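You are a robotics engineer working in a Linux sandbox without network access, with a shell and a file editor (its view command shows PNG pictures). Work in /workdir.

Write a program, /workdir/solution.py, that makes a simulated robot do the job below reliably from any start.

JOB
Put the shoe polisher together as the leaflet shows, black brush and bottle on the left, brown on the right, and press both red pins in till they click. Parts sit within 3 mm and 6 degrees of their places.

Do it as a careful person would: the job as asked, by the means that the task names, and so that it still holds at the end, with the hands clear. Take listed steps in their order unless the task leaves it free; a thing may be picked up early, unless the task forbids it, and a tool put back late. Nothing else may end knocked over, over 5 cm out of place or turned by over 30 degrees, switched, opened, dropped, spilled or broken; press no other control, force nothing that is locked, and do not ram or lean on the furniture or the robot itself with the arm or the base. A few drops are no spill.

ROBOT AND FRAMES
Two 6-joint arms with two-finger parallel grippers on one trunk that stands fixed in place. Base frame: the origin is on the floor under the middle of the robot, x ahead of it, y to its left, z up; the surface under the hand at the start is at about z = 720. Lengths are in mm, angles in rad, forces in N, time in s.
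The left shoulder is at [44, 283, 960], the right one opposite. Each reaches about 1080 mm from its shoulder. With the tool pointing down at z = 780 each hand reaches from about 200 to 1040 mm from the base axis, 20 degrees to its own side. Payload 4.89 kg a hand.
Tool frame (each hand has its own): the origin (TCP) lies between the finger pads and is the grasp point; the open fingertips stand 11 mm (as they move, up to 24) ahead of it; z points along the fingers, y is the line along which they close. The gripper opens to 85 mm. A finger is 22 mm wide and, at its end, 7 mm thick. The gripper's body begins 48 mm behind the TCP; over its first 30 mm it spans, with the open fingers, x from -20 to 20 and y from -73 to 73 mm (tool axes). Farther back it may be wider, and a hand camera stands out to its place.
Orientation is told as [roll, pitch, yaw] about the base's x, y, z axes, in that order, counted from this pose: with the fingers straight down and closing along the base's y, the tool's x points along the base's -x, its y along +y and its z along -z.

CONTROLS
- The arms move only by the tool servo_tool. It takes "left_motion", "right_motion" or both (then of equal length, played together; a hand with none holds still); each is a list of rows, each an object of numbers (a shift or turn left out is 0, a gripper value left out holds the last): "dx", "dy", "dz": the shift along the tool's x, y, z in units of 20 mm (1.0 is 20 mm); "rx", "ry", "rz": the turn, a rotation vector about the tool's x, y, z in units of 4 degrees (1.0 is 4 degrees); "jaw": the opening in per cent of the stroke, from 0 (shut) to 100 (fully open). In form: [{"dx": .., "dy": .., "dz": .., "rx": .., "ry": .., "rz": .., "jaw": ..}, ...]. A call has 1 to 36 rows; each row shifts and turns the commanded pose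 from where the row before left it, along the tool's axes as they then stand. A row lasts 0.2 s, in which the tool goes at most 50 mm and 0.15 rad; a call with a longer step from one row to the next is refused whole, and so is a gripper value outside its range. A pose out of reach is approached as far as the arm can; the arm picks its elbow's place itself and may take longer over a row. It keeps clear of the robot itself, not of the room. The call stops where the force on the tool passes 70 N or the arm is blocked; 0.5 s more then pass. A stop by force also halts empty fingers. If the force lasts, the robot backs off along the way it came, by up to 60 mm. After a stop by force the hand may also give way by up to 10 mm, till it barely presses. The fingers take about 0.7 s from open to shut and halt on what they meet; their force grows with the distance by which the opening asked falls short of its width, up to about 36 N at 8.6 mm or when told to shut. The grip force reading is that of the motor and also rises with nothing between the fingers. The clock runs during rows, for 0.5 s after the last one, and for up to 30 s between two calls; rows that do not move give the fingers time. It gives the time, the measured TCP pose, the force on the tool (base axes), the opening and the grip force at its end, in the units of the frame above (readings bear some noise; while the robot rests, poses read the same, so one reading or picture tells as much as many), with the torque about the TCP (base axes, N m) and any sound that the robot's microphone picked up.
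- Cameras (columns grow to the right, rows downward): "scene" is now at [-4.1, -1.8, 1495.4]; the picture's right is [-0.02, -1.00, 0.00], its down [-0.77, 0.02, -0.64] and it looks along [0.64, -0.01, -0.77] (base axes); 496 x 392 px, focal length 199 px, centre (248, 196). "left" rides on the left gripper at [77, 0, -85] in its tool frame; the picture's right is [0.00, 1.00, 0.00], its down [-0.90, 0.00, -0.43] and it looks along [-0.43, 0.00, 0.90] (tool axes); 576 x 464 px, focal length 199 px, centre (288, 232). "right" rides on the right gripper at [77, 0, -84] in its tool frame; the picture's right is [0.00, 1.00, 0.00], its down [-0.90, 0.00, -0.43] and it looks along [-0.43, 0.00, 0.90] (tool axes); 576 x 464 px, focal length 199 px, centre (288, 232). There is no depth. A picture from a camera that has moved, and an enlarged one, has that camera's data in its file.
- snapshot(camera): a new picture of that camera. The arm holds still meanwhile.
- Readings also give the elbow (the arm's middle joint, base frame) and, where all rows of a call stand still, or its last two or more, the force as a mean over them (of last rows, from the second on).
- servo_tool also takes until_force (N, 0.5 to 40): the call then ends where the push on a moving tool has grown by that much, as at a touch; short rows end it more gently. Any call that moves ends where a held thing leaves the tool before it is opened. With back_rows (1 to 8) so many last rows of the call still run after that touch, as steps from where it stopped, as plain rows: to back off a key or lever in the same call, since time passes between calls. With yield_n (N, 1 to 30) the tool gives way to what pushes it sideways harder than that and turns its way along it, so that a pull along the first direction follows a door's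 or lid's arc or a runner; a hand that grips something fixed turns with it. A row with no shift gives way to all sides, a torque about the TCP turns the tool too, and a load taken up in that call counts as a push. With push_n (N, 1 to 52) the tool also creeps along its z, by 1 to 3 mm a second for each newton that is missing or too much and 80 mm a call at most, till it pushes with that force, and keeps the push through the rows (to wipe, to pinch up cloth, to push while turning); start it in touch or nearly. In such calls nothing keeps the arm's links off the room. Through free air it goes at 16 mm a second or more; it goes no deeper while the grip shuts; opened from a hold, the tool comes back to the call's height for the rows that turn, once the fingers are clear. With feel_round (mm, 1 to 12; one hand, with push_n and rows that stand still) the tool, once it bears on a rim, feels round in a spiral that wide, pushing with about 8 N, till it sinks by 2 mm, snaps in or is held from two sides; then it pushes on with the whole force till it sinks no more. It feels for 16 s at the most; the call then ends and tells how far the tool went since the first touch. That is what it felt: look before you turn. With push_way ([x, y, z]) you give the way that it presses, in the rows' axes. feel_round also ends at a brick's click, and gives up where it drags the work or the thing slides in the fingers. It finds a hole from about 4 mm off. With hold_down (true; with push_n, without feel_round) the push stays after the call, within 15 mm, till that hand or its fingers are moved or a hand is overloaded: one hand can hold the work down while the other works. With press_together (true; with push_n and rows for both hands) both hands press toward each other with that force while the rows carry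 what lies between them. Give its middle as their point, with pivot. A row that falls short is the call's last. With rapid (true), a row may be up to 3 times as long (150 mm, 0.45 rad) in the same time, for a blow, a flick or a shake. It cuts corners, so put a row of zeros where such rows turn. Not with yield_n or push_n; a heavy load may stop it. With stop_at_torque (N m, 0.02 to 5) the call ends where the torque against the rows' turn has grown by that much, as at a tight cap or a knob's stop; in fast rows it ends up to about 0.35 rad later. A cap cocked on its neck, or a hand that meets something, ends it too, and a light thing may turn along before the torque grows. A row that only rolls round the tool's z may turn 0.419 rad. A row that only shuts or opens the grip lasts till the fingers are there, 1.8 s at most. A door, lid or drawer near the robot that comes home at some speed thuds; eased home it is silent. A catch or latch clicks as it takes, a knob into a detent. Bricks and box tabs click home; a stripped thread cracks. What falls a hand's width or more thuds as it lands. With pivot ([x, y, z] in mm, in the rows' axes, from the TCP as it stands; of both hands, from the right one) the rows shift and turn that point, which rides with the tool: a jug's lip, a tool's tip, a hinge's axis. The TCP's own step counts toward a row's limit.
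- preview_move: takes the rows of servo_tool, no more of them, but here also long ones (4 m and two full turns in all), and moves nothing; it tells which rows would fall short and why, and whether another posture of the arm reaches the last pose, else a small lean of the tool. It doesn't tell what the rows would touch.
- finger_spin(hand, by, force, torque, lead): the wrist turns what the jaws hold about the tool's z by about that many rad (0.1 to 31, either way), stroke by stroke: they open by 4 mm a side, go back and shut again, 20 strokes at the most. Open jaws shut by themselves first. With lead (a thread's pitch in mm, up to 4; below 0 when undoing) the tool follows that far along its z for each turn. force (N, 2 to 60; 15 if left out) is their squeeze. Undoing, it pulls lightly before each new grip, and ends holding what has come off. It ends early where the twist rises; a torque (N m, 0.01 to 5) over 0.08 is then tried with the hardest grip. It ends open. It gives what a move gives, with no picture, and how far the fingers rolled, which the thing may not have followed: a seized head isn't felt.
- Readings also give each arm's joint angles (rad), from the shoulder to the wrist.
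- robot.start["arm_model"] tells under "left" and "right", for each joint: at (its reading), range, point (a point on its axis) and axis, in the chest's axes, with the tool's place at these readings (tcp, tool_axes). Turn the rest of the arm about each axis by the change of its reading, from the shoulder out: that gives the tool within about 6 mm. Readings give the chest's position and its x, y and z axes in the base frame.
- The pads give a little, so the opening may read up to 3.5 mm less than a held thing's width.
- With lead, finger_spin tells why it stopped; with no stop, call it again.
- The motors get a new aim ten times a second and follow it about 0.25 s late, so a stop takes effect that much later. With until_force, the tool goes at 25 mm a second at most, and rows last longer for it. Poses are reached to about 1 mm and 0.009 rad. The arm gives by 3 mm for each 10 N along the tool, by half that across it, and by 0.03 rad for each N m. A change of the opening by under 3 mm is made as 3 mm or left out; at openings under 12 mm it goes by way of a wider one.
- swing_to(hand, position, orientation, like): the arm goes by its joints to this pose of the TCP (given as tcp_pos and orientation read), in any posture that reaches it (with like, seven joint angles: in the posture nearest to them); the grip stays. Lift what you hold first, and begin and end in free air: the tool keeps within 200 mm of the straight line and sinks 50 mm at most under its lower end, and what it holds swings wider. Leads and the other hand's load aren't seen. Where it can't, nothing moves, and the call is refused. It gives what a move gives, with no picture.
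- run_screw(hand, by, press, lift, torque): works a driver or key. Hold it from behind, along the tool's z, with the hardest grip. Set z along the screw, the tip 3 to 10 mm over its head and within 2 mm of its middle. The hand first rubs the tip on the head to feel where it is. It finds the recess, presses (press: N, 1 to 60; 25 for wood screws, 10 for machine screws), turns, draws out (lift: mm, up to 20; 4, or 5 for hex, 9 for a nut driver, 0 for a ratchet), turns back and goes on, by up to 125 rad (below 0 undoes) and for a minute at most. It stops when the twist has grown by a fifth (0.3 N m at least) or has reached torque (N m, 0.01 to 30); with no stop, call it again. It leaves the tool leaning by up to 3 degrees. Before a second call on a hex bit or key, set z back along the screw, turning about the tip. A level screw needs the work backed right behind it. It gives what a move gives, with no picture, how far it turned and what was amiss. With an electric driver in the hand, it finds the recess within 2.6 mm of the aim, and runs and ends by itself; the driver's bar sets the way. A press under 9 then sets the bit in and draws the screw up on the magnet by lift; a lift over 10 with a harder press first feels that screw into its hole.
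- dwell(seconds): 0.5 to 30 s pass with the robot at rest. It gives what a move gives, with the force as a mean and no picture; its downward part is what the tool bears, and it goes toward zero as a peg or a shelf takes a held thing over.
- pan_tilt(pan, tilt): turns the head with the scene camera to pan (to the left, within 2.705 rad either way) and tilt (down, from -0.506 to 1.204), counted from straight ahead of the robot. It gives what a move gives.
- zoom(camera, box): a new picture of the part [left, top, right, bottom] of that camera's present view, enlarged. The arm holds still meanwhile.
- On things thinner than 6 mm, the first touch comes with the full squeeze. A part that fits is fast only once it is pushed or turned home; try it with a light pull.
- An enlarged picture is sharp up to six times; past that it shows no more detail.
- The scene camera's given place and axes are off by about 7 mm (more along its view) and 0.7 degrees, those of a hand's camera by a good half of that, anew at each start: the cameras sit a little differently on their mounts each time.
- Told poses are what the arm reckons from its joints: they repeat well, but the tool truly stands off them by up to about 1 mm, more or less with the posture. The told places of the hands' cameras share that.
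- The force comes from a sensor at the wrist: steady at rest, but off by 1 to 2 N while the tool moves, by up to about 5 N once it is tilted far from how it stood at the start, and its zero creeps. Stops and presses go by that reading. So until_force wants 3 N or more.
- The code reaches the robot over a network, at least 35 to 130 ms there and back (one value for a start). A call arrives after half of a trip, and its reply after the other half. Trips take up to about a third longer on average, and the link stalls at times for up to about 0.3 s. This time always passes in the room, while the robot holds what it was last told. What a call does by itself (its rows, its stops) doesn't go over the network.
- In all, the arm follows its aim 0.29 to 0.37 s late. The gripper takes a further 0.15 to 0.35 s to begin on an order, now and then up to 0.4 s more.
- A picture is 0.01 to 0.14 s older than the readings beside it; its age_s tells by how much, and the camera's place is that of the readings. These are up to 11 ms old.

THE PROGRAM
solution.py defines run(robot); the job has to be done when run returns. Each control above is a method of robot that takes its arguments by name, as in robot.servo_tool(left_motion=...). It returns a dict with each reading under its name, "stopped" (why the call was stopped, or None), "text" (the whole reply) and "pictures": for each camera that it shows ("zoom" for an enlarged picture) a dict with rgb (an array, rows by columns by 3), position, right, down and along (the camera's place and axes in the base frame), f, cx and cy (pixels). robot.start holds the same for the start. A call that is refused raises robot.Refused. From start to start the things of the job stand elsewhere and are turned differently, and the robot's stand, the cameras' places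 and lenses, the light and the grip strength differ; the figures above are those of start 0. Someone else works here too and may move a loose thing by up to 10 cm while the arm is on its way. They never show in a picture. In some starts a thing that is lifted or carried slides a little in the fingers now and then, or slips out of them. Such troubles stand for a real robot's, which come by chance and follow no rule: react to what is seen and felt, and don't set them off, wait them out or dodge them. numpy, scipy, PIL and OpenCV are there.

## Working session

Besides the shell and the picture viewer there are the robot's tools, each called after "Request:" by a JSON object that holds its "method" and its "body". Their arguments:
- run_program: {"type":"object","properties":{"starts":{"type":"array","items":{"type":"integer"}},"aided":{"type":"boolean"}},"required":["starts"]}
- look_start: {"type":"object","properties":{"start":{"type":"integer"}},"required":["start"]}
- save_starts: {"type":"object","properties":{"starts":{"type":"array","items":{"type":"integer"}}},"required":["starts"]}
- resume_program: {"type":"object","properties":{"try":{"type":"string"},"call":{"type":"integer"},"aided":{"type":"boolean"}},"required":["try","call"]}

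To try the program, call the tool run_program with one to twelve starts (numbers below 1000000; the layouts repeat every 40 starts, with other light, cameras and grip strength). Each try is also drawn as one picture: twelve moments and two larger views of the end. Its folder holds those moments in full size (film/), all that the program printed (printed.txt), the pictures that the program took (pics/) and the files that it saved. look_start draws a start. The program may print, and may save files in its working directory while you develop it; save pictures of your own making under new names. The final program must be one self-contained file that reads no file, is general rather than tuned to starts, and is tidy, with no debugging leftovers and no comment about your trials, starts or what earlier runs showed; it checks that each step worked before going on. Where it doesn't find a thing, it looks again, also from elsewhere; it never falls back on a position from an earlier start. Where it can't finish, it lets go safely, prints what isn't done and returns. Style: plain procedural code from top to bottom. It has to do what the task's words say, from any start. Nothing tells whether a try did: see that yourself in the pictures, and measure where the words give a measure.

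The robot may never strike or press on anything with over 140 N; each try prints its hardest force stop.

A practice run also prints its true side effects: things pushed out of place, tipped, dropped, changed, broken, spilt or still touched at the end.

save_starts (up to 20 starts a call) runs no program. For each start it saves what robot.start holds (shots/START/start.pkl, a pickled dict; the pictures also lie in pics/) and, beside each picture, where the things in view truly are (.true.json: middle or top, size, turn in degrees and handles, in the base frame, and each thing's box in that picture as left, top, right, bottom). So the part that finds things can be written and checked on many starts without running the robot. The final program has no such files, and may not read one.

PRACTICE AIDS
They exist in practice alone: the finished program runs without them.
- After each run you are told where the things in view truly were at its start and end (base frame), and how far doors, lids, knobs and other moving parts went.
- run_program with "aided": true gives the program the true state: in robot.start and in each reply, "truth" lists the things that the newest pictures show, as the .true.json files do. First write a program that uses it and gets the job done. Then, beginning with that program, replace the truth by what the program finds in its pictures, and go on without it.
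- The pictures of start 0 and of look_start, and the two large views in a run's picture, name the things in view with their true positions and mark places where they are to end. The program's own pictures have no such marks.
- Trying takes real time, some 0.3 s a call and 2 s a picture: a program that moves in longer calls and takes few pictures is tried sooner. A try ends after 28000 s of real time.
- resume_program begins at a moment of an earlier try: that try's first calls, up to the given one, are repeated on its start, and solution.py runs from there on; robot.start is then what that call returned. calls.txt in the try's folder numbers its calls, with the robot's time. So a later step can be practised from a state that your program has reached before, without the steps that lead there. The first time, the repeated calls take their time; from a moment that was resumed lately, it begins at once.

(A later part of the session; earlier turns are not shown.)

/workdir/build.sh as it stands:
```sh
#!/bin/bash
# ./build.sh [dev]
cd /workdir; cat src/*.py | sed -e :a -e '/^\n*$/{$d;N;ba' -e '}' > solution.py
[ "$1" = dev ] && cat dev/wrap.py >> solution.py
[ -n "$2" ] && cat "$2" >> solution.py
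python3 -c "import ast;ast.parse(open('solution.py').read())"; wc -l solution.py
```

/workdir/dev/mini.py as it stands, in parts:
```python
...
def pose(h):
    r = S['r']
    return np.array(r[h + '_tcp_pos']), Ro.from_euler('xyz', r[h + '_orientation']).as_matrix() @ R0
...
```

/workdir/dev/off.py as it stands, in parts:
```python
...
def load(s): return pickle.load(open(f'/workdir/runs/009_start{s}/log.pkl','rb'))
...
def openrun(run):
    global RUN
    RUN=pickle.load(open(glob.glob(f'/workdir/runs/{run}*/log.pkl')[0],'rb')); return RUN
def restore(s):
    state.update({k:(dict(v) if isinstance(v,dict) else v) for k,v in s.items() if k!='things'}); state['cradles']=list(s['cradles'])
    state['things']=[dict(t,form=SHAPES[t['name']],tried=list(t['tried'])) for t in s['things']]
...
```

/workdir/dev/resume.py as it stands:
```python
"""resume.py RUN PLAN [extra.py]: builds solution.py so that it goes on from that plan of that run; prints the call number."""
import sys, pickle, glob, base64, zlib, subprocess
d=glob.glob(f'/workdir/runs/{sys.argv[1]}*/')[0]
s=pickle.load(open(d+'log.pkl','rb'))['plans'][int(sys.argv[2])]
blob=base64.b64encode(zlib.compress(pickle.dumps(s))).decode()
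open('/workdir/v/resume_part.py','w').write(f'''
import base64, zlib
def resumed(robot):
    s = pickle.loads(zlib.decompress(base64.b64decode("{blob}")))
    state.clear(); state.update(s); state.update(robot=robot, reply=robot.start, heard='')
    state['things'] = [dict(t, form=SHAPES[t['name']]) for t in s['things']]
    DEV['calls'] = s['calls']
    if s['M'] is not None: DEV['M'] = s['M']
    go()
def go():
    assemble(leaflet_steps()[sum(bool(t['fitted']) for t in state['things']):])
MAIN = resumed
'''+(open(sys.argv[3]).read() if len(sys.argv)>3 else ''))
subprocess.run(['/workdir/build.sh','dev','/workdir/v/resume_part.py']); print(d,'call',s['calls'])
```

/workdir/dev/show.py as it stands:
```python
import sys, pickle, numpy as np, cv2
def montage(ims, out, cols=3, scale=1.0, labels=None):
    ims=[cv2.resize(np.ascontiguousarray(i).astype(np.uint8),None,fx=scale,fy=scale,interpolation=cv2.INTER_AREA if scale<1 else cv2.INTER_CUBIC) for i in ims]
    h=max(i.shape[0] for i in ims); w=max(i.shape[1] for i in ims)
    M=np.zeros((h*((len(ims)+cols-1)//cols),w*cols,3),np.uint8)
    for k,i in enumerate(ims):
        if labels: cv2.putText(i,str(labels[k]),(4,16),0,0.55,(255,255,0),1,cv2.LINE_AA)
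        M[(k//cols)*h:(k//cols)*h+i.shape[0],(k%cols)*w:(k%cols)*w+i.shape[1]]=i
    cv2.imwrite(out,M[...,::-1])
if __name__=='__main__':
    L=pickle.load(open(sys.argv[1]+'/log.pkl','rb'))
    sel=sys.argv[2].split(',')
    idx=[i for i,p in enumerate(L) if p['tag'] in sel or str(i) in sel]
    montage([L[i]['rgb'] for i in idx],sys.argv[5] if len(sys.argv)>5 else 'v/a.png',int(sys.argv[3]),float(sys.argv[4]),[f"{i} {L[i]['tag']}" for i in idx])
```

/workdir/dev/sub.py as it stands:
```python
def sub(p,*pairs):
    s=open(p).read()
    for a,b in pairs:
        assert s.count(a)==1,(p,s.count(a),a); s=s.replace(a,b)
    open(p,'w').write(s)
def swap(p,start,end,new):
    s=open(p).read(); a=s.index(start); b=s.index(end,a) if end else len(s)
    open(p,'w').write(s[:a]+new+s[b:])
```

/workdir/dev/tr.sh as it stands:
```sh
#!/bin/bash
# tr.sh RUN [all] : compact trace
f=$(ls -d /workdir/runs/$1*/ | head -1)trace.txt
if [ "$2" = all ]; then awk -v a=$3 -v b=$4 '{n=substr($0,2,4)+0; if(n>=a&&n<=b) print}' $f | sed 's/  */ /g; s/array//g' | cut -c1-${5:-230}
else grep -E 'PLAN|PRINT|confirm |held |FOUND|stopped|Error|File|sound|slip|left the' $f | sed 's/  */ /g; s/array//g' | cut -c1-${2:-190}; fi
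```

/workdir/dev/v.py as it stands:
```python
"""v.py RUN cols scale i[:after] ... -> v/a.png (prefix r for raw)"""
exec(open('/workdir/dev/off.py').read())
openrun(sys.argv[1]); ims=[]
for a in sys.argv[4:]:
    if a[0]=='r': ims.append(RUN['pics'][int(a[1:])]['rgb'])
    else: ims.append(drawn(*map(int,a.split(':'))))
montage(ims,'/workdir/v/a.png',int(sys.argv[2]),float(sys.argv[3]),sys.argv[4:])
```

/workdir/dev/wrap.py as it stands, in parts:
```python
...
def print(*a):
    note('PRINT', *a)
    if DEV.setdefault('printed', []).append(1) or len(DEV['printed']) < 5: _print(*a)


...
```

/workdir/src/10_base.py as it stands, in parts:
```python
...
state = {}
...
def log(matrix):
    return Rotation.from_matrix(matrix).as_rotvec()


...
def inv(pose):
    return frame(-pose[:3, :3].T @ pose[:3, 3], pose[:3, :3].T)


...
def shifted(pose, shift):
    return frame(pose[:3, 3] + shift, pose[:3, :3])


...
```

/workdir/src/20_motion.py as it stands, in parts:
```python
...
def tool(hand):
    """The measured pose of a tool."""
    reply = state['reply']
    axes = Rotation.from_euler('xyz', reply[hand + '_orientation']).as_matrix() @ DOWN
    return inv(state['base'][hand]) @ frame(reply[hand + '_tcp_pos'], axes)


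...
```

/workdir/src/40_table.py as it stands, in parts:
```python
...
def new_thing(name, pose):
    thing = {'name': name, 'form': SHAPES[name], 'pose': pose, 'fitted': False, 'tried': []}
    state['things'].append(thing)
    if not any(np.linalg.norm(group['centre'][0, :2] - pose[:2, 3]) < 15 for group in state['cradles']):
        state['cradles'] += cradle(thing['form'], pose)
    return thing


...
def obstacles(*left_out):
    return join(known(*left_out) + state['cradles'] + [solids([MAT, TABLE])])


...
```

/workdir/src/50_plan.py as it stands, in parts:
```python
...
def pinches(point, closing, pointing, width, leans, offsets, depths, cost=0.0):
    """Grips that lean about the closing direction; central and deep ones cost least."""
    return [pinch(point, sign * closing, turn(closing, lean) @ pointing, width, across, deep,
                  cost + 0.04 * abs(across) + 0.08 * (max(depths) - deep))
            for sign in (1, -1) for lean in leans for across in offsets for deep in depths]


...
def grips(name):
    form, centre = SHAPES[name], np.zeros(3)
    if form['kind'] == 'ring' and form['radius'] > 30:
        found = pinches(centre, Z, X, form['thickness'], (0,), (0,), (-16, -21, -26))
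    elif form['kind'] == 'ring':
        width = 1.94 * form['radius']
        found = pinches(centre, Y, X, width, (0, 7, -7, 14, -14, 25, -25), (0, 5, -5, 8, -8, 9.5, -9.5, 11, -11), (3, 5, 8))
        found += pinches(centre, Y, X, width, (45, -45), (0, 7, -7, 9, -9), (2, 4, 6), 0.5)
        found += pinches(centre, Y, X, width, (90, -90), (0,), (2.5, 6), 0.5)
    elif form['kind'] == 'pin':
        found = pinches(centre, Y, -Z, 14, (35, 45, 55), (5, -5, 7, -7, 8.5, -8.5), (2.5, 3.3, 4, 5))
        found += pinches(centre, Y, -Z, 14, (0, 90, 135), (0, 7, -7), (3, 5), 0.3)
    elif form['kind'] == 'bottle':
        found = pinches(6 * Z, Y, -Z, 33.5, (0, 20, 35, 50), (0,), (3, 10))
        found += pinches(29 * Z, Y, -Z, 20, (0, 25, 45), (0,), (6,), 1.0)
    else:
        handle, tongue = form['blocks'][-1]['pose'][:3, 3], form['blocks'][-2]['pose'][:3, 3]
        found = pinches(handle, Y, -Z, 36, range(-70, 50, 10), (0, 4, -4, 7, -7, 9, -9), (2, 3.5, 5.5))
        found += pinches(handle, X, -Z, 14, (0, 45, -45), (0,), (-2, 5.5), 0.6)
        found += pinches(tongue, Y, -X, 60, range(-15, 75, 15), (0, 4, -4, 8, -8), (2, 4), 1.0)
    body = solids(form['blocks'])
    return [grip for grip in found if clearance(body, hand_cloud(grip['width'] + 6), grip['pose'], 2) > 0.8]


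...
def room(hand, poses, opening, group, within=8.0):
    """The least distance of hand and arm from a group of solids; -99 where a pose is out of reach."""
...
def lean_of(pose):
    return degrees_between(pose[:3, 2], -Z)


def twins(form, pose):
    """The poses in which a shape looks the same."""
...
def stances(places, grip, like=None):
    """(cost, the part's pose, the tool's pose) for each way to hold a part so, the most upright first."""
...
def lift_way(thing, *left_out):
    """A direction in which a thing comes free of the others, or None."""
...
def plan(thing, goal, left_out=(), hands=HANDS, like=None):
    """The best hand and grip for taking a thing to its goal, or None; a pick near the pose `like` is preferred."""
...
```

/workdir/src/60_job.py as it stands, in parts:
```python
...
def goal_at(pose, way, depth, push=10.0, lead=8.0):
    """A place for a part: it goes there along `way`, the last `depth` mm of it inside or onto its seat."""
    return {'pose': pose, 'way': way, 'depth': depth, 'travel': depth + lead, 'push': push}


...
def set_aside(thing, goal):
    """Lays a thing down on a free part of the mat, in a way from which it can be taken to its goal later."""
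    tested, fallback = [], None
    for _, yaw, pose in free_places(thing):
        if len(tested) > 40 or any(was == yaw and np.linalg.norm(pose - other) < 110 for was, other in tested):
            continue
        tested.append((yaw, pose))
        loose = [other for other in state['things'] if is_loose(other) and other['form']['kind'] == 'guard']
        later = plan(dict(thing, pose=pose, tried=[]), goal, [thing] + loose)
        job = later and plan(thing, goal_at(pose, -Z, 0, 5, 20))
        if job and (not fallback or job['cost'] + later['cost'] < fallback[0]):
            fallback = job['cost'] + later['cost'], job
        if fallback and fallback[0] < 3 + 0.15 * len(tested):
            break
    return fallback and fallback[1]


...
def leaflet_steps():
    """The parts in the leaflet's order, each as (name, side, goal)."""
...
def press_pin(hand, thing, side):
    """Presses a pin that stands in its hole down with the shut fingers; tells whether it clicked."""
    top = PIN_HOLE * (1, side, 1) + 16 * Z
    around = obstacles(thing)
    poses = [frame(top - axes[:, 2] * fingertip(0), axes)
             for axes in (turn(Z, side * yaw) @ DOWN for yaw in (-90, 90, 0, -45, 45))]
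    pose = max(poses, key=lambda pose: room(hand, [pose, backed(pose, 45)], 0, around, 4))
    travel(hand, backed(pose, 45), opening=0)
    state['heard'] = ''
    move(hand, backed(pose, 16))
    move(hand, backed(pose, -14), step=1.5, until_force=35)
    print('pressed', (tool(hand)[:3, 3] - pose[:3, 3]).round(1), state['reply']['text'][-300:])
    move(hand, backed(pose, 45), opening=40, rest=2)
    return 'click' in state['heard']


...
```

Request:
{"method": "resume_program", "body": {"try": "013_start2", "call": 214, "aided": true}}

```text
start 2: the program ran to its end; ended at 575 s after 89 calls; force stops 0; side effects: none; picture: runs/014_start2/film.png
truly, at the start (base frame, mm): metal flange middle [685.0, 220.0, 747.0], turned 0.0 degrees; black brush wheel middle [795.0, 265.0, 772.0], turned 0.0 degrees; yellow spacer middle [685.0, 320.0, 742.0], turned 180.0 degrees; felt buff middle [795.0, 332.0, 771.0], turned 0.0 degrees; metal flange middle [685.0, 270.0, 747.0], turned 0.0 degrees; green splash guard middle [819.0, 173.0, 789.0], turned -90.0 degrees; black cream bottle middle [529.0, 171.0, 766.0], turned 147.0 degrees; metal flange middle [685.0, -360.0, 747.0], turned 0.0 degrees; brown brush wheel middle [795.0, -405.0, 772.0], turned 0.0 degrees; yellow spacer middle [685.0, -460.0, 742.0], turned 180.0 degrees; felt buff middle [795.0, -472.0, 771.0], turned 0.0 degrees; metal flange middle [685.0, -410.0, 747.0], turned 0.0 degrees; green splash guard middle [819.0, -313.0, 789.0], turned -90.0 degrees; brown cream bottle middle [645.0, -299.0, 766.0], turned -48.0 degrees; red locking pin middle [597.0, 330.0, 736.0], turned -81.0 degrees; red locking pin middle [604.0, -384.0, 736.0], turned 151.0 degrees
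truly, at the end (base frame, mm): metal flange middle [700.0, 8.0, 795.0], turned 180.0 degrees; black brush wheel middle [700.0, 27.0, 795.0], turned 180.0 degrees; yellow spacer middle [700.0, 50.0, 795.0], turned -180.0 degrees; felt buff middle [700.0, 69.0, 795.0], turned 180.0 degrees; metal flange middle [700.0, 84.0, 795.0], turned -180.0 degrees; green splash guard middle [819.0, 173.0, 789.0], turned -90.0 degrees; black cream bottle middle [529.0, 171.0, 766.0], turned 147.0 degrees; metal flange middle [700.0, -148.0, 795.0], turned 0.0 degrees; brown brush wheel middle [700.0, -167.0, 795.0], turned 180.0 degrees; yellow spacer middle [700.0, -190.0, 795.0], turned 180.0 degrees; felt buff middle [700.0, -209.0, 795.0], turned 0.0 degrees; metal flange middle [700.0, -224.0, 795.0], turned 180.0 degrees; green splash guard middle [819.0, -313.0, 789.0], turned -90.0 degrees; brown cream bottle middle [543.0, -310.0, 766.0], turned -48.0 degrees; red locking pin middle [700.0, 96.0, 799.0], turned 46.0 degrees; red locking pin middle [604.0, -386.0, 736.0], turned -119.0 degrees
buff -1 off by [0.6 0.1]
flange 1 off by [0.9 0.8]
flange -1 off by [0.6 0.2]
pressed [ 0.8 -0.5 -0.7] -0.843, -0.314, 0.0, 1.943, 1.627, 1.569, -0.843]
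right_elbow: [-22.0, -317.0, 1364.0]
left joints allow a turn about the tool's z of: [3.316, -2.793]
chest position: [-0.7, -0.0, 960.1]
chest axes: [[1.0, 0.0, 0.0007], [0.0, 1.0, 0.0], [-0.0007, 0.0, 1.0]]
head pan, tilt: [-0.002, 0.85]
heard: snap
```

```bash
cd /workdir; dev/tr.sh 014 175 | grep -v 'Not done' | sed 's/stopped in row.*//' | head -21; dev/tr.sh 014 all 272 310 330 | grep -v 'Not done'
```

```text
[ 214 377.8] PLAN 0 0.2s ('buff', ([ 95. , -402.3, 42. ])) ('right', 'cost 0.5 lean 1/0 to', ([ 0., -139., 66.]), 'grip', ([ 0. , 0. , 40.6]), 38, 26.5)
[ 219 388.3] confirm buff [0, 1] True mark 0.95 [ 95.4 -401.8 41.7] moved [ 0.4 0.5 -0.3] axis [ -0. 100. 0.] (truth-est [-0.4 -0.2 0.3] tilt 90)
[ 225 396.5] held buff change [-0.4 0.3 -0.8] [ 0. -0.4 0.3] (truth-est [-0.6 -0.1 -1.3] tilt 89)
[ 227 400.8] held buff change [0. 0.2 0.2] [0.1 0.2 0.1] (truth-est [-0.8 -0.3 -0.4] tilt 89)
[ 229 406.7] r push_home<bring_home<transfer 18 rows until=10.0 p [ -0.5 -139.8 106.1] miss [ 0.1 -4. 0.5] F [0.3, -1.8, 0.1] gap 22.0 
[ 235 412.9] confirm buff [4, 5] True mark 0.79 [ -0.1 -139.5 66. ] moved [-0.5 -0.2 -0.3] axis [ 0. 100. 0.] (truth-est [ 0.1 -0.5 0. ] tilt 90)
[ 235 412.9] PRINT buff -1 off by [0.6 0.1]
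[ 235 412.9] PLAN 1 4.5s ('flange', ([-15. , 340.6, 18. ])) ('left', 'cost 1.1 lean 6/7 to', ([ 0., 154., 66.]), 'grip', ([-11. , 0. , 20.3]), 52.86, 48.86)
[ 240 428.0] confirm flange [6, 7] True mark 0.86 [-14.9 339.9 18.5] moved [ 0.1 -0.7 0.4] axis [ -2. -100. -0.] (truth-est [-0.1 0.1 -0.5] tilt 90)
[ 246 440.0] held flange change [-0. 0. -0.4] [-0. -0.3 -0. ] (truth-est [-0.1 -0.5 0.2] tilt 90)
[ 248 443.0] held flange change [ 0.2 -0.2 0.7] [0. 0.7 0.1] (truth-est [-0.2 -0.5 0.6] tilt 90)
[ 256 454.1] confirm flange [10, 11] True mark 0.66 [ -0.1 154.8 66.4] moved [-0.4 1. 1.1] axis [ -1. 100. -1.] (truth-est [ 0.1 -0.8 -0.4] tilt 90)
[ 256 454.1] PRINT flange 1 off by [0.9 0.8]
[ 256 454.1] PLAN 2 3.8s ('flange', ([ -15.1, -340.2, 18.7])) ('right', 'cost 1.0 lean 6/7 to', ([ 0., -154., 66.]), 'grip', ([-11. , 0. , 18.3]), 52.86, 48.86)
[ 261 468.4] confirm flange [12, 13] True mark 0.80 [ -14.7 -339.8 18.4] moved [ 0.4 0.4 -0.2] axis [ -1. 100. -1.] (truth-est [-0.3 -0.2 -0.4] tilt 90)
[ 267 480.4] held flange change [ 0. 0.1 -0.2] [-0. -0.2 -0.1] (truth-est [-1.1 -0.2 -0. ] tilt 90)
[ 269 483.6] held flange change [-0.3 0.1 0.2] [-0. 1. -0.] (truth-est [-0.1 -1.3 -0. ] tilt 90)
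[ 271 488.3] r push_home<bring_home<transfer 13 rows until=10.0 p [ 0.8 -166.9 84.5] miss [ 0.3 -3.3 -0. ] F [0.4, -1.4, -1.6] gap 36.8 
[ 277 494.3] confirm flange [16, 17] True mark 0.84 [ 0.3 -154. 65.5] moved [-0.5 -0.6 -0.7] axis [ 0. 100. -0.] (truth-est [-0.3 -0. 0.5] tilt 90)
[ 277 494.3] PRINT flange -1 off by [0.6 0.2]
[ 277 494.3] PLAN 3 1.1s ('pin', ([-104.6, 410.1, 7.3])) ('left', 'cost 2.5 lean 48/45 to', ([ 0. , 166.5, 89.8]), 'grip', ([ 8.5, 0. , 20.8]), 30, 21)
[ 272 490.0] r set_jaw<let_go<transfer 3 rows jaw49 p [ 0.8 -167. 84.5] miss [ 0.3 -0.1 -0. ] F [0.7, 0.7, -0.9] gap 48.6 
[ 273 491.3] r let_go<transfer<fit_part 3 rows p [ 0.7 -169.3 104.9] miss [0.2 0.3 0.6] F [0.4, 0.4, -1.0] gap 48.6 
[ 274 492.5] r let_go<transfer<fit_part 3 rows p [ 0.4 -174.2 139.5] miss [-0.2 0.2 0.5] F [0.4, 0.7, -1.4] gap 48.6 
[ 275 492.5] look 16 right close_look<fit_part<assemble
[ 276 494.3] r travel<side_view<fit_part 5 rows p [ -64.6 -180.3 183.5] miss [-0.1 0.1 -0.2] F [1.3, 0.5, -1.1] gap 48.6 
[ 277 494.3] look 17 right close_look<side_view<fit_part
[ 277 494.3] confirm flange [16, 17] True mark 0.84 [ 0.3 -154. 65.5] moved [-0.5 -0.6 -0.7] axis [ 0. 100. -0.] (truth-est [-0.3 -0. 0.5] tilt 90)
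[ 277 494.3] PRINT flange -1 off by [0.6 0.2]
[ 277 494.3] PLAN 3 1.1s ('pin', ([-104.6, 410.1, 7.3])) ('left', 'cost 2.5 lean 48/45 to', ([ 0. , 166.5, 89.8]), 'grip', ([ 8.5, 0. , 20.8]), 30, 21)
[ 278 499.5] r travel<park<use 16 rows p [-299.2 -530.3 369.9] miss [ 0. 0.6 -0.6] F [0.4, 1.0, 0.1] gap 48.6 
[ 279 504.1] l travel<side_view<approach 18 rows jaw30 p [-57.5 503.8 94.2] miss [-0.5 -1.1 -0.5] F [-0.2, 1.1, 0.3] gap 29.7 
[ 280 504.1] look 18 left close_look<side_view<approach
[ 281 505.9] l travel<approach<transfer 5 rows jaw30 p [-114. 459.1 63.7] miss [ 0.4 -0.5 -0.9] F [-0.3, 1.6, 0.2] gap 29.7 
[ 282 505.9] look 19 left close_look<approach<transfer
[ 282 505.9] confirm pin [18, 19] True mark 0.79 [-106.1 408.8 7.5] moved [-1.5 -1.3 0.2] axis [-17. 98. -1.] (truth-est [-0.6 1.1 -0.6] tilt 90)
[ 283 507.5] l take<transfer<fit_part 1 rows jaw30 p [-111.8 442. 52.3] miss [ 0.2 -0.3 -0.4] F [-0.6, 1.4, 0.8] gap 29.7 
[ 284 509.3] l take<transfer<fit_part 5 rows until=6 p [-108.7 422.9 33.9] miss [-0. -0.3 0.1] F [-0.2, 1.4, 0.1] gap 29.7 
[ 285 510.7] l take<transfer<fit_part 4 rows until=6 p [-107.7 416.8 27.5] miss [-0. -0.8 -0.6] F [0.0, 1.5, 0.3] gap 29.7 
[ 286 512.6] l set_jaw<take<transfer 4 rows jaw0 p [-107.7 416.8 27.5] miss [-0. -0.6 -0.6] F [-0.5, 1.0, 0.0] gap 13.6 
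[ 287 514.5] l take<transfer<fit_part 6 rows until=20 p [-108. 417. 58.3] miss [-0.3 -0.3 0.2] F [0.2, 1.2, -0.4] gap 13.6 
[ 288 514.5] look 20 left close_look<measure_held<bring_home
[ 288 514.5] held pin change [ 0.2 -0. -0.8] [ 0. 0.8 -0. ] (truth-est [-0.1 0.1 -0.7] tilt 90)
[ 289 520.5] l travel<bring_home<transfer 26 rows p [ 9.6 183.4 113.3] miss [-0.2 -0.1 0.1] F [-1.5, 3.6, 1.0] gap 13.6 
[ 290 520.5] look 21 left close_look<measure_held<bring_home
[ 290 520.5] held pin change [1.1 0.1 0.3] [ 0. -0.5 0. ] (truth-est [-0.4 0.4 -0.4] tilt 1)
[ 291 521.7] l bring_home<transfer<fit_part 2 rows p [ 9.6 183.5 113.2] miss [ 0.1 -0.2 0.1] F [-0.4, 3.3, 1.4] gap 13.6 
[ 292 524.4] l push_home<bring_home<transfer 10 rows until=6 p [ 10. 183.8 94.4] miss [0.6 0.1 1.3] F [-1.1, 2.0, 4.3] gap 13.6 
[ 293 526.0] l set_jaw<let_go<transfer 3 rows jaw21 p [ 10. 183.7 93.3] miss [0.6 0. 0.2] F [-1.2, 2.7, 0.9] gap 20.3 
[ 294 527.3] l let_go<transfer<fit_part 3 rows p [ 16.4 196.3 108.3] miss [-0.1 0.4 1. ] F [-1.0, 3.0, 1.0] gap 20.3 
[ 295 528.6] l let_go<transfer<fit_part 3 rows p [ 28.8 217.8 132.6] miss [-0. 0.6 -0. ] F [-1.3, 2.8, 0.6] gap 20.3 
[ 296 531.9] l travel<press_pin<fit_part 13 rows jaw0 p [ 0. 166.6 158.6] miss [0. 0.1 1.2] F [0.1, 0.9, 0.4] gap 0.0 
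[ 297 532.7] l press_pin<fit_part<assemble 1 rows p [ 0.3 166.6 128.5] miss [0.3 0.1 0.1] F [-0.8, 0.8, -0.3] gap 0.0 
[ 298 537.4] l press_pin<fit_part<assemble 20 rows until=35 p [ 0.8 166. 111.7] miss [ 0.8 -0.5 13.3] F [-3.3, 2.6, 26.6] gap 0.0 heard: snap
[ 298 537.4] PRINT pressed [ 0.8 -0.5 -0.7] -0.843, -0.314, 0.0, 1.943, 1.627, 1.569, -0.843]
[ 299 538.8] l press_pin<fit_part<assemble 4 rows jaw40 p [ 0.1 166.3 157.3] miss [ 0.1 -0.2 -0.1] F [-0.6, 0.9, -0.5] gap 39.9 
[ 300 538.8] look 22 left close_look<fit_part<assemble
[ 301 540.6] l travel<side_view<fit_part 5 rows p [ 0. 232.3 201.8] miss [ 0. 0.8 -0.6] F [-0.3, 0.5, 0.1] gap 39.9 
[ 302 540.6] look 23 left close_look<side_view<fit_part
[ 302 540.6] confirm pin [22, 23] True mark 0.75 [ -0.1 166.5 79. ] moved [-0.1 0. -0.8] axis [ -0. -1. 100.] (truth-est [ 0.1 -0.6 1. ] tilt 0)
[ 302 540.6] PRINT pin 1 off by [10.8 0.6]
[ 302 540.6] PLAN 4 56.5s None None
[ 303 575.0] l travel<park<assemble 18 rows p [-299.2 670.3 371.6] miss [ 0.4 -0. -0.1] F [-0.5, 0.5, -0.6] gap 39.9 
```

```bash
cd /workdir; cat > dev/t_dbg.py <<'E'
exec(open('/workdir/dev/off.py').read())
openrun('014'); restore(RUN['plans'][4])
for t in state['things']:
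    if t['pose'][1,3]<-100 and not t['fitted']: print(t['name'],t['pose'][:3,3],t['pose'][:3,2])
th=[t for t in state['things'] if t['name']=='pin' and not t['fitted']][0]; print(lift_way(th))
goal=leaflet_steps()[11][2]; around=obstacles(th); src=twins(th['form'],th['pose']); tg=twins(th['form'],goal['pose'])
R=[]
for g in grips('pin'):
    pk,pt=stances(src,g),stances(tg,g)
    if pk and pt:
        R.append((max(room('right',[p[2]],14,around) for p in pk),max(room('right',[p[2]],14,around) for p in pt),lean_of(pt[0][2]),inv(g['pose'])[[0,2],3]))
for r in sorted(R,key=lambda r:-min(r[:2]))[:10]: print(np.round(r[:3],1),r[3])
E
OMP_NUM_THREADS=1 timeout 300 python3 dev/t_dbg.py;  OMP_NUM_THREADS=1 python3 dev/v.py 014 3 0.9 r18 r19 r20 r21 22:24 23:24
```

```text
leaflet [ 338.82 -344.85  127.72] [-0.87  0.    0.5 ]
guard [ 119.37 -243.19   60.37] [-0.01 -0.    1.  ]
brown bottle [-154.88 -239.16   35.81] [0. 0. 1.]
pin [ -87.19 -319.3     6.52] [ 0.87 -0.5  -0.03]
post [ -94.92 -340.33   10.79] [0.   0.02 1.  ]
[0. 0. 1.]
[-3.5  3.5 55. ] [ 8.5  22.32]
[-3.5  3.5 55. ] [-8.5  22.32]
[-4.1  3.1 55. ] [ 8.5  21.52]
[-4.1  3.1 55. ] [-8.5  21.52]
[-4.3  4.  55. ] [ 7.   21.52]
[-4.3  4.  55. ] [-7.   21.52]
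[-4.3  4.3 55. ] [ 7.   22.32]
[-4.3  4.3 55. ] [-7.   22.32]
[-4.4  4.6 45. ] [ 8.5  21.52]
[-4.4  4.6 45. ] [-8.5  21.52]
```

View /workdir/v/a.png

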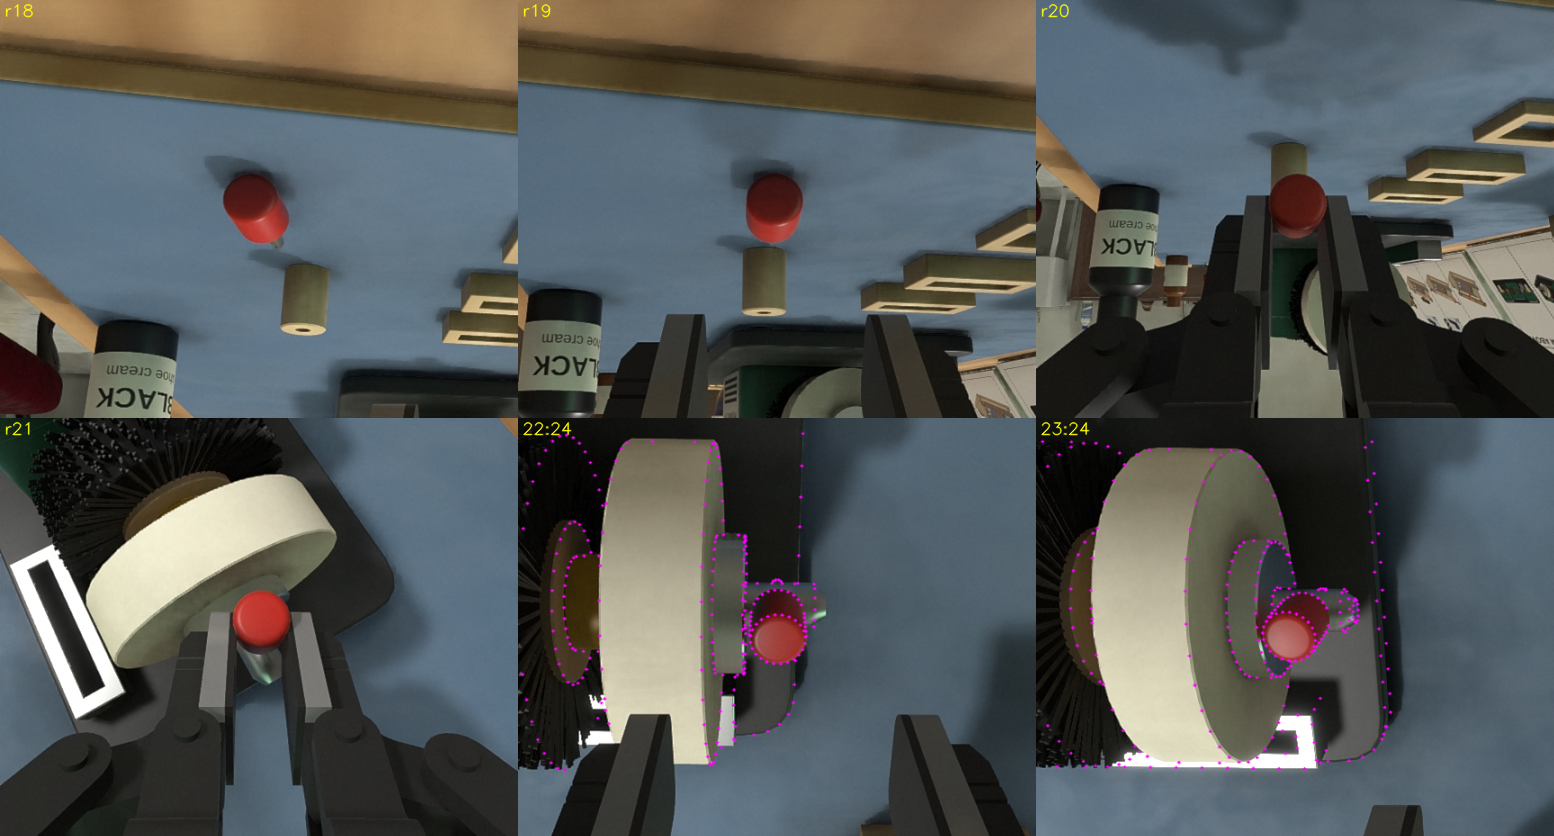

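```bash
cd /workdir; python3 - <<'E'
exec(open('dev/sub.py').read())
sub('src/50_plan.py',("        found += pinches(centre, Y, -Z, 14, (0, 90, 135), (0, 7, -7), (3, 5), 0.3)\n","        found += pinches(centre, Y, -Z, 14, (0, 90, 135), (0, 7, -7), (3, 5), 0.3)\n        found += pinches(-10 * Z, Z, X, 36, (0,), (0, 4, -4, 7, -7), (3, 4.5), 1.0)\n"))
sub('src/60_job.py',("    tested, fallback = [], None\n","    if not plan(thing, goal_at(shifted(thing['pose'], 150 * Z), -Z, 0)):\n        return None\n    tested, fallback = [], None\n"),
("    print('pressed', (tool(hand)[:3, 3] - pose[:3, 3]).round(1), state['reply']['text'][-300:])\n",""),("return 'click' in state['heard']","return 'snap' in state['heard'] or 'click' in state['heard']"))
E
python3 dev/resume.py 014 4
```

```text
1709 solution.py
/workdir/runs/014_start2/ call 302
```

Request:
{"method": "resume_program", "body": {"try": "014_start2", "call": 302, "aided": true}}

```text
start 2: the program ran to its end; ended at 757 s after 127 calls; force stops 0; side effects: none; picture: runs/015_start2/film.png
truly, at the start (base frame, mm): metal flange middle [685.0, 220.0, 747.0], turned 0.0 degrees; black brush wheel middle [795.0, 265.0, 772.0], turned 0.0 degrees; yellow spacer middle [685.0, 320.0, 742.0], turned 180.0 degrees; felt buff middle [795.0, 332.0, 771.0], turned 0.0 degrees; metal flange middle [685.0, 270.0, 747.0], turned 0.0 degrees; green splash guard middle [819.0, 173.0, 789.0], turned -90.0 degrees; black cream bottle middle [529.0, 171.0, 766.0], turned 147.0 degrees; metal flange middle [685.0, -360.0, 747.0], turned 0.0 degrees; brown brush wheel middle [795.0, -405.0, 772.0], turned 0.0 degrees; yellow spacer middle [685.0, -460.0, 742.0], turned 180.0 degrees; felt buff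 middle [795.0, -472.0, 771.0], turned 0.0 degrees; metal flange middle [685.0, -410.0, 747.0], turned 0.0 degrees; green splash guard middle [819.0, -313.0, 789.0], turned -90.0 degrees; brown cream bottle middle [645.0, -299.0, 766.0], turned -48.0 degrees; red locking pin middle [597.0, 330.0, 736.0], turned -81.0 degrees; red locking pin middle [604.0, -384.0, 736.0], turned 151.0 degrees
truly, at the end (base frame, mm): black brush wheel middle [700.0, 27.0, 795.0], turned 180.0 degrees; yellow spacer middle [700.0, 50.0, 795.0], turned -180.0 degrees; felt buff middle [700.0, 69.0, 795.0], turned 180.0 degrees; metal flange middle [700.0, 84.0, 795.0], turned 180.0 degrees; green splash guard middle [736.0, 45.0, 803.0], turned -90.0 degrees; black cream bottle middle [700.0, -41.0, 844.0], turned 150.0 degrees; metal flange middle [700.0, -148.0, 795.0], turned 0.0 degrees; brown brush wheel middle [700.0, -167.0, 795.0], turned 180.0 degrees; yellow spacer middle [700.0, -190.0, 795.0], turned 180.0 degrees; felt buff middle [700.0, -209.0, 795.0], turned 0.0 degrees; metal flange middle [700.0, -224.0, 795.0], turned -180.0 degrees; green splash guard middle [736.0, -186.0, 803.0], turned -90.0 degrees; brown cream bottle middle [700.0, -99.0, 844.0], turned -47.0 degrees; red locking pin middle [700.0, 96.0, 799.0], turned 46.0 degrees; red locking pin middle [700.0, -237.0, 799.0], turned -103.0 degrees; nailbrush middle [615.0, -650.0, 741.0], turned -84.0 degrees
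pin -1 off by [11.7  1.7]
black bottle 1 off by [1.3 0.9]
brown bottle -1 off by [0.9 0.4]
guard 1 off by [2.5 2.1]
```

```bash
cd /workdir; dev/tr.sh 015 200 | grep -v 'Not done' | sed 's/stopped in row.*//' 
```

```text
[ 302 540.7] PLAN 0 8.6s ('pin', ([ -87.2, -319.3, 6.5])) ('right', 'cost 1.4 lean 2/0 to', ([-170., -330., 7.]), 'grip', ([ 0. , -10. , 20.4]), 52, 48)
[ 307 558.7] confirm pin [0, 1] True mark 0.75 [ -87.6 -320.4 7. ] moved [-0.4 -1.1 0.4] axis [ 87. -49. -1.] (truth-est [ 0.3 -0.5 -0.1] tilt 90)
[ 313 566.9] held pin change [-1.8 0.6 1.9] [-0. -1.4 -0. ] (truth-est [-2.1 -1.6 2.4] tilt 91)
[ 315 569.7] held pin change [ 0.1 -0.1 -0.3] [ 0.1 -0.5 -0.1] (truth-est [-0.2 -2.1 1.8] tilt 90)
[ 317 573.2] r push_home<bring_home<transfer 8 rows until=5 p [-179.6 -330.7 27.2] miss [-0. 0.6 3.1] F [1.0, 0.6, 1.0] gap 36.0 
[ 320 577.4] PLAN 1 0.6s ('pin', ([-170. , -329.4, 5.1])) ('right', 'cost 2.8 lean 45/45 to', ([ 0. , -166.5, 89.8]), 'grip', ([-8.5, 0. , 22.3]), 30, 26)
[ 324 584.5] confirm pin [4, 5] True mark 0.84 [-170.5 -331.1 6. ] moved [-0.5 -1.8 1. ] axis [100. 1. 1.] (truth-est [-0.5 0.2 1.1] tilt 90)
[ 330 593.1] held pin change [ 0.7 0. -1.4] [ 0. 1.5 -0. ] (truth-est [-0.7 0.7 -0.1] tilt 90)
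[ 332 598.0] held pin change [-1.4 -0. -0.5] [-0.1 -0.2 0.1] (truth-est [-0.7 1. -0.3] tilt 2)
[ 344 618.7] confirm pin [8, 9] True mark 0.71 [ 0.6 -166.7 78.1] moved [ 0.6 -0.2 -1.7] axis [ 2. -2. 100.] (truth-est [-0.4 -0.4 1.9] tilt 0)
[ 344 618.7] PRINT pin -1 off by [11.7 1.7]
[ 344 618.7] PLAN 2 0.1s ('black bottle', ([-171. , 241.3, 37.3])) ('left', 'cost -0.1 lean 1/0 to', ([ 0. , 29. , 115.1]), 'grip', ([ 0. , 0. , 19.7]), 49.5, 45.5)
[ 349 629.0] confirm black bottle [10, 11] True mark 0.80 [-171.2 241.4 37.8] moved [-0.2 0.1 0.6] axis [ -0. -0. 100.] (truth-est [ 0.2 -0.4 -0.8] tilt 0)
[ 355 637.4] held black bottle change [-0. 0. -0.1] [-0. -0.9 0. ] (truth-est [ 0. -0.6 -0.4] tilt 0)
[ 357 641.4] held black bottle change [-0.4 0. 0.3] [0. 0.6 0. ] (truth-est [ 0.6 0.4 -0.2] tilt 1)
[ 365 652.3] confirm black bottle [14, 15] True mark 0.67 [ -0.6 29.3 116.2] moved [-0.7 0.5 0.7] axis [ 1. -1. 100.] (truth-est [ 0.6 -0.3 -1.2] tilt 0)
[ 365 652.3] PRINT black bottle 1 off by [1.3 0.9]
[ 365 652.3] PLAN 3 0.0s ('brown bottle', ([-154.9, -239.2, 35.8])) ('right', 'cost -0.1 lean 0/0 to', ([ 0. , -29. , 115.1]), 'grip', ([ 0. , 0. , 19.7]), 49.5, 45.5)
[ 370 663.0] confirm brown bottle [16, 17] True mark 0.83 [-156.6 -239.9 37.2] moved [-1.7 -0.7 1.4] axis [ -0. 0. 100.] (truth-est [-0.4 -0.1 -0.2] tilt 0)
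[ 376 671.2] held brown bottle change [-0.6 0.4 0.3] [ 0.1 -0.6 0. ] (truth-est [-1.6 0.3 0.8] tilt 0)
[ 378 675.3] held brown bottle change [-0.3 0.2 0.1] [ 0. 1.2 -0. ] (truth-est [-1.1 -0.3 0.6] tilt 1)
[ 386 686.0] confirm brown bottle [20, 21] True mark 0.78 [ 0.1 -29.4 115.9] moved [-0.9 -0.2 1. ] axis [ -1. 0. 100.] (truth-est [-0.1 0.4 -0.9] tilt 0)
[ 386 686.0] PRINT brown bottle -1 off by [0.9 0.4]
[ 386 686.0] PLAN 4 0.1s ('guard', ([119.4, 243.2, 60.4])) ('left', 'cost 0.2 lean 1/0 to', ([ 38., 116., 74.]), 'grip', ([-14.3, 0. , 71.5]), 52, 48)
[ 391 697.1] confirm guard [22, 23] True mark 0.85 [119.5 243. 59.7] moved [ 0.1 -0.2 -0.7] axis [ -2. 0. 100.] (truth-est [-0.5 0. 0.3] tilt 2)
[ 397 705.5] held guard change [ 0.1 0.2 -0.6] [-0.1 -0. -0.2] (truth-est [0.2 0.6 0.2] tilt 2)
[ 399 708.7] held guard change [-0.5 0.1 -0.5] [-0.1 -0.7 -0. ] (truth-est [0. 0.2 0.2] tilt 0)
[ 407 719.4] confirm guard [26, 27] True mark 0.82 [ 35.6 115.7 73.6] moved [-1.8 0.1 -1.2] axis [ -4. 0. 100.] (truth-est [ 0.4 -0.7 0.4] tilt 3)
[ 407 719.4] PRINT guard 1 off by [2.5 2.1]
[ 407 719.4] PLAN 5 0.0s ('guard', ([ 119.4, -243.2, 60.4])) ('right', 'cost 0.2 lean 1/0 to', ([ 38., -116., 74.]), 'grip', ([-14.3, 0. , 71.5]), 52, 48)
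[ 412 730.4] confirm guard [28, 29] True mark 0.79 [ 119.9 -242.9 59.7] moved [ 0.5 0.3 -0.7] axis [ -1. 0. 100.] (truth-est [-0.9 -0.1 0.3] tilt 2)
[ 418 738.6] held guard change [-0.3 0.2 -1. ] [ 0.1 -0.2 -0.2] (truth-est [-0.7 0.1 0.1] tilt 2)
[ 420 741.8] held guard change [-0.3 0.1 1.2] [ 0. 0.3 -0.1] (truth-est [-1.3 -0.2 1.4] tilt 1)
[ 428 752.4] confirm guard [32, 33] True mark 0.79 [ 36.2 -115.9 73.3] moved [-2.2 -0.1 -0. ] axis [ -3. 1. 100.] (truth-est [-0.2 -0.1 0.7] tilt 3)
[ 428 752.4] PRINT guard -1 off by [2. 1.8]
```

View /workdir/runs/015_start2/film.png

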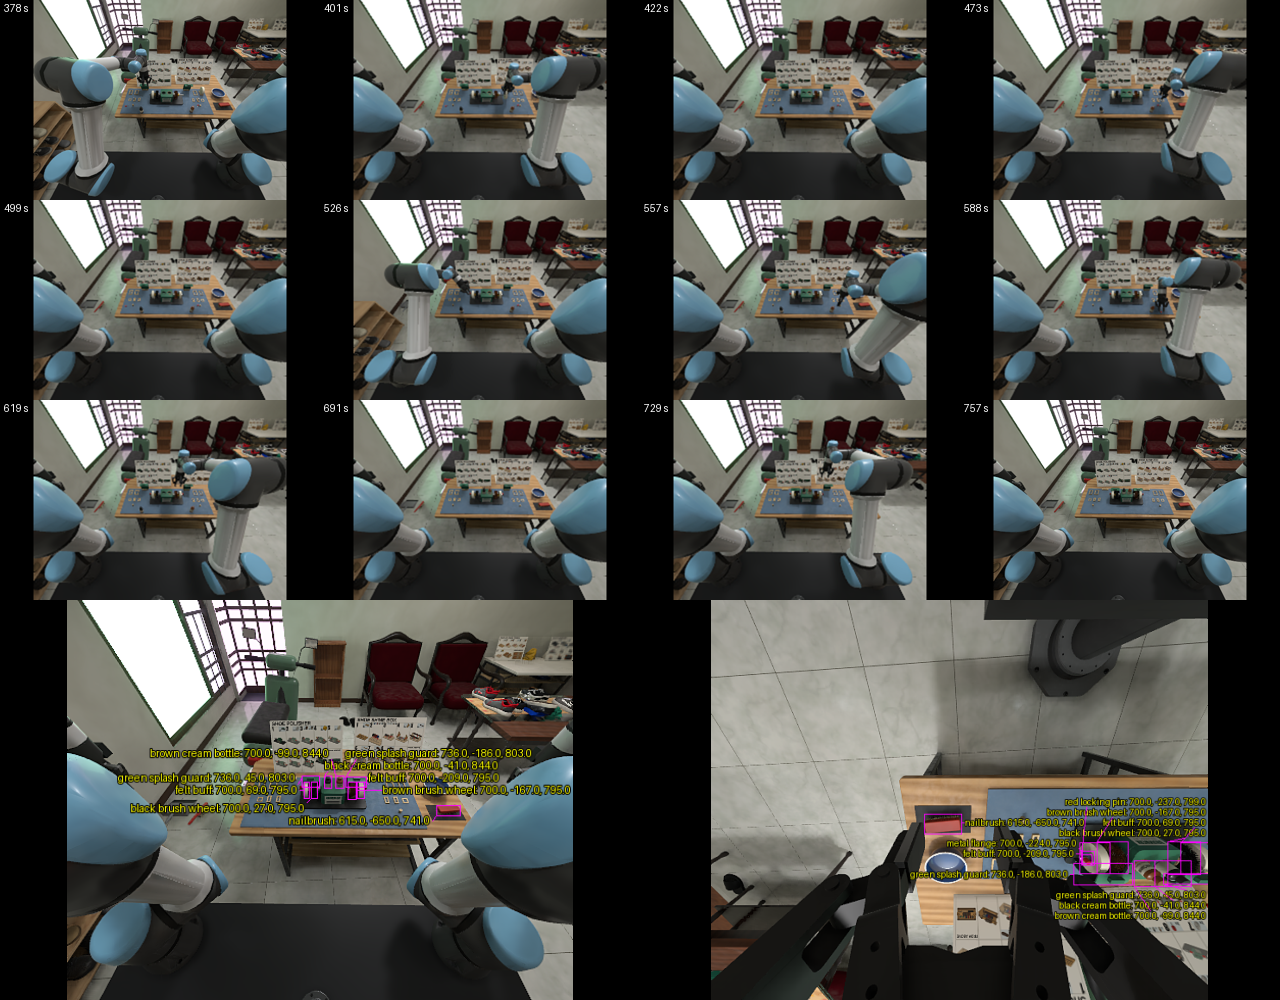

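```bash
cd /workdir
cat > dev/t_dbg.py <<'E'
exec(open('/workdir/dev/off.py').read())
for s in (7,12,14,18,19):
    W,B=pickle.load(open(f'/workdir/dev/world{s}.pkl','rb')); state.update(base=B,things=[],cradles=[])
    for n,p in W: new_thing(n,p)
    for name,side,goal in leaflet_steps()[:14]:
        c=[t for t in state['things'] if t['name']==name and not t['fitted']]
        if c: t=min(c,key=lambda t:np.linalg.norm(t['pose'][:3,3]-goal['pose'][:3,3])); t['fitted']=True; t['pose']=goal['pose']
    print(s,'machine',B['left'][:3,3],[ (t['pose'][:3,3].round(),t['pose'][:3,2].round(2)) for t in state['things'] if t['name']=='leaflet'])
    for t in state['things']:
        if t['name']=='guard':
            j=plan(t,goal_at(shifted(t['pose'],150*Z),-Z,0))
            print('   guard',t['pose'][:3,3].round(),'x',t['pose'][:3,0],'y',t['pose'][:3,1],'z',t['pose'][:3,2],'lift',lift_way(t),j and (j['hand'],round(j['cost'],1),round(lean_of(j['pick']))))
E
OMP_NUM_THREADS=1 timeout 300 python3 dev/t_dbg.py; python3 - <<'E'
import sys; sys.path.insert(0,'/workdir/dev')
from show import *
ims=[]
for s in (7,12,14,18,19,3):
    L=pickle.load(open(f'/workdir/runs/009_start{s}/log.pkl','rb')); S=[p for p in L if p['tag']=='scene']; ims.append(S[-1]['rgb'] if len(S)<2 else S[0]['rgb'])
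montage(ims,'/workdir/v/a.png',3,1.05,[7,12,14,18,19,3])
E
```

```text
7 machine [ 749.27 -120.55  729.09] [(array([339., 113., 127.]), array([-0.86,  0.03,  0.51])), (array([ 345., -344.,  125.]), array([-0.86, -0.03,  0.51]))]
   guard [154.  78.   3.] x [ 0.38 -0.31  0.87] y [ 0.64  0.77 -0.  ] z [-0.67  0.56  0.49] lift [0. 0. 1.] None
   guard [  97. -249.   14.] x [-0.32  0.42  0.85] y [-0.87 -0.48 -0.09] z [ 0.37 -0.77  0.52] lift [0. 0. 1.] ('right', np.float64(1.0), 19)
12 machine [598.93 -69.53 729.19] [(array([ 339., -345.,  127.]), array([-0.87, -0.  ,  0.5 ])), (array([341., 105., 127.]), array([-0.86, -0.01,  0.5 ]))]
   guard [ 182. -212.    5.] x [-0.1   0.39  0.91] y [-0.86 -0.49  0.11] z [ 0.49 -0.78  0.39] lift [0. 0. 1.] ('right', np.float64(2.0), 10)
   guard [192.  82.  54.] x [ 0.48 -0.12 -0.87] y [-0.08 -0.99  0.1 ] z [-0.87  0.02 -0.49] lift [0. 0. 1.] None
14 machine [800.14  78.28 730.84] [(array([271., 174., 123.]), array([-0.88, -0.03,  0.48])), (array([ 340., -345.,  127.]), array([-0.86,  0.  ,  0.5 ]))]
   guard [-148.   20.    7.] x [-0.2   0.39  0.9 ] y [-0.89 -0.46  0.  ] z [ 0.41 -0.8   0.44] lift [0. 0. 1.] ('left', np.float64(2.3), 11)
   guard [ 153. -206.   15.] x [-0.08  0.56  0.83] y [-0.99 -0.15  0.01] z [ 0.13 -0.82  0.56] lift [0. 0. 1.] None
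18 machine [ 650.26 -119.99  729.87] [(array([ 338., -149.,  124.]), array([-0.86,  0.01,  0.52])), (array([ 331., -304.,  125.]), array([-0.84, -0.08,  0.53]))]
   guard [138.  32.  10.] x [ 0.53 -0.18  0.83] y [ 0.58  0.79 -0.2 ] z [-0.62  0.59  0.52] lift [0. 0. 1.] None
   guard [ 113. -240.    9.] x [ 0.04 -0.38  0.92] y [ 1.    0.09 -0.01] z [-0.08  0.92  0.38] lift [0. 0. 1.] ('right', np.float64(3.9), 53)
19 machine [798.18 -20.32 729.37] [(array([347., 116., 125.]), array([-0.83, -0.01,  0.56])), (array([ 339., -344.,  128.]), array([-0.86,  0.  ,  0.51]))]
   guard [ 120. -242.   59.] x [1.   0.01 0.01] y [-0.01  1.    0.  ] z [-0.01 -0.    1.  ] lift [0. 0. 1.] ('right', np.float64(0.5), 11)
   guard [186.  86.   2.] x [-0.33 -0.1   0.94] y [ 0.3  -0.96 -0.  ] z [0.9  0.28 0.35] lift [0. 0. 1.] None
```

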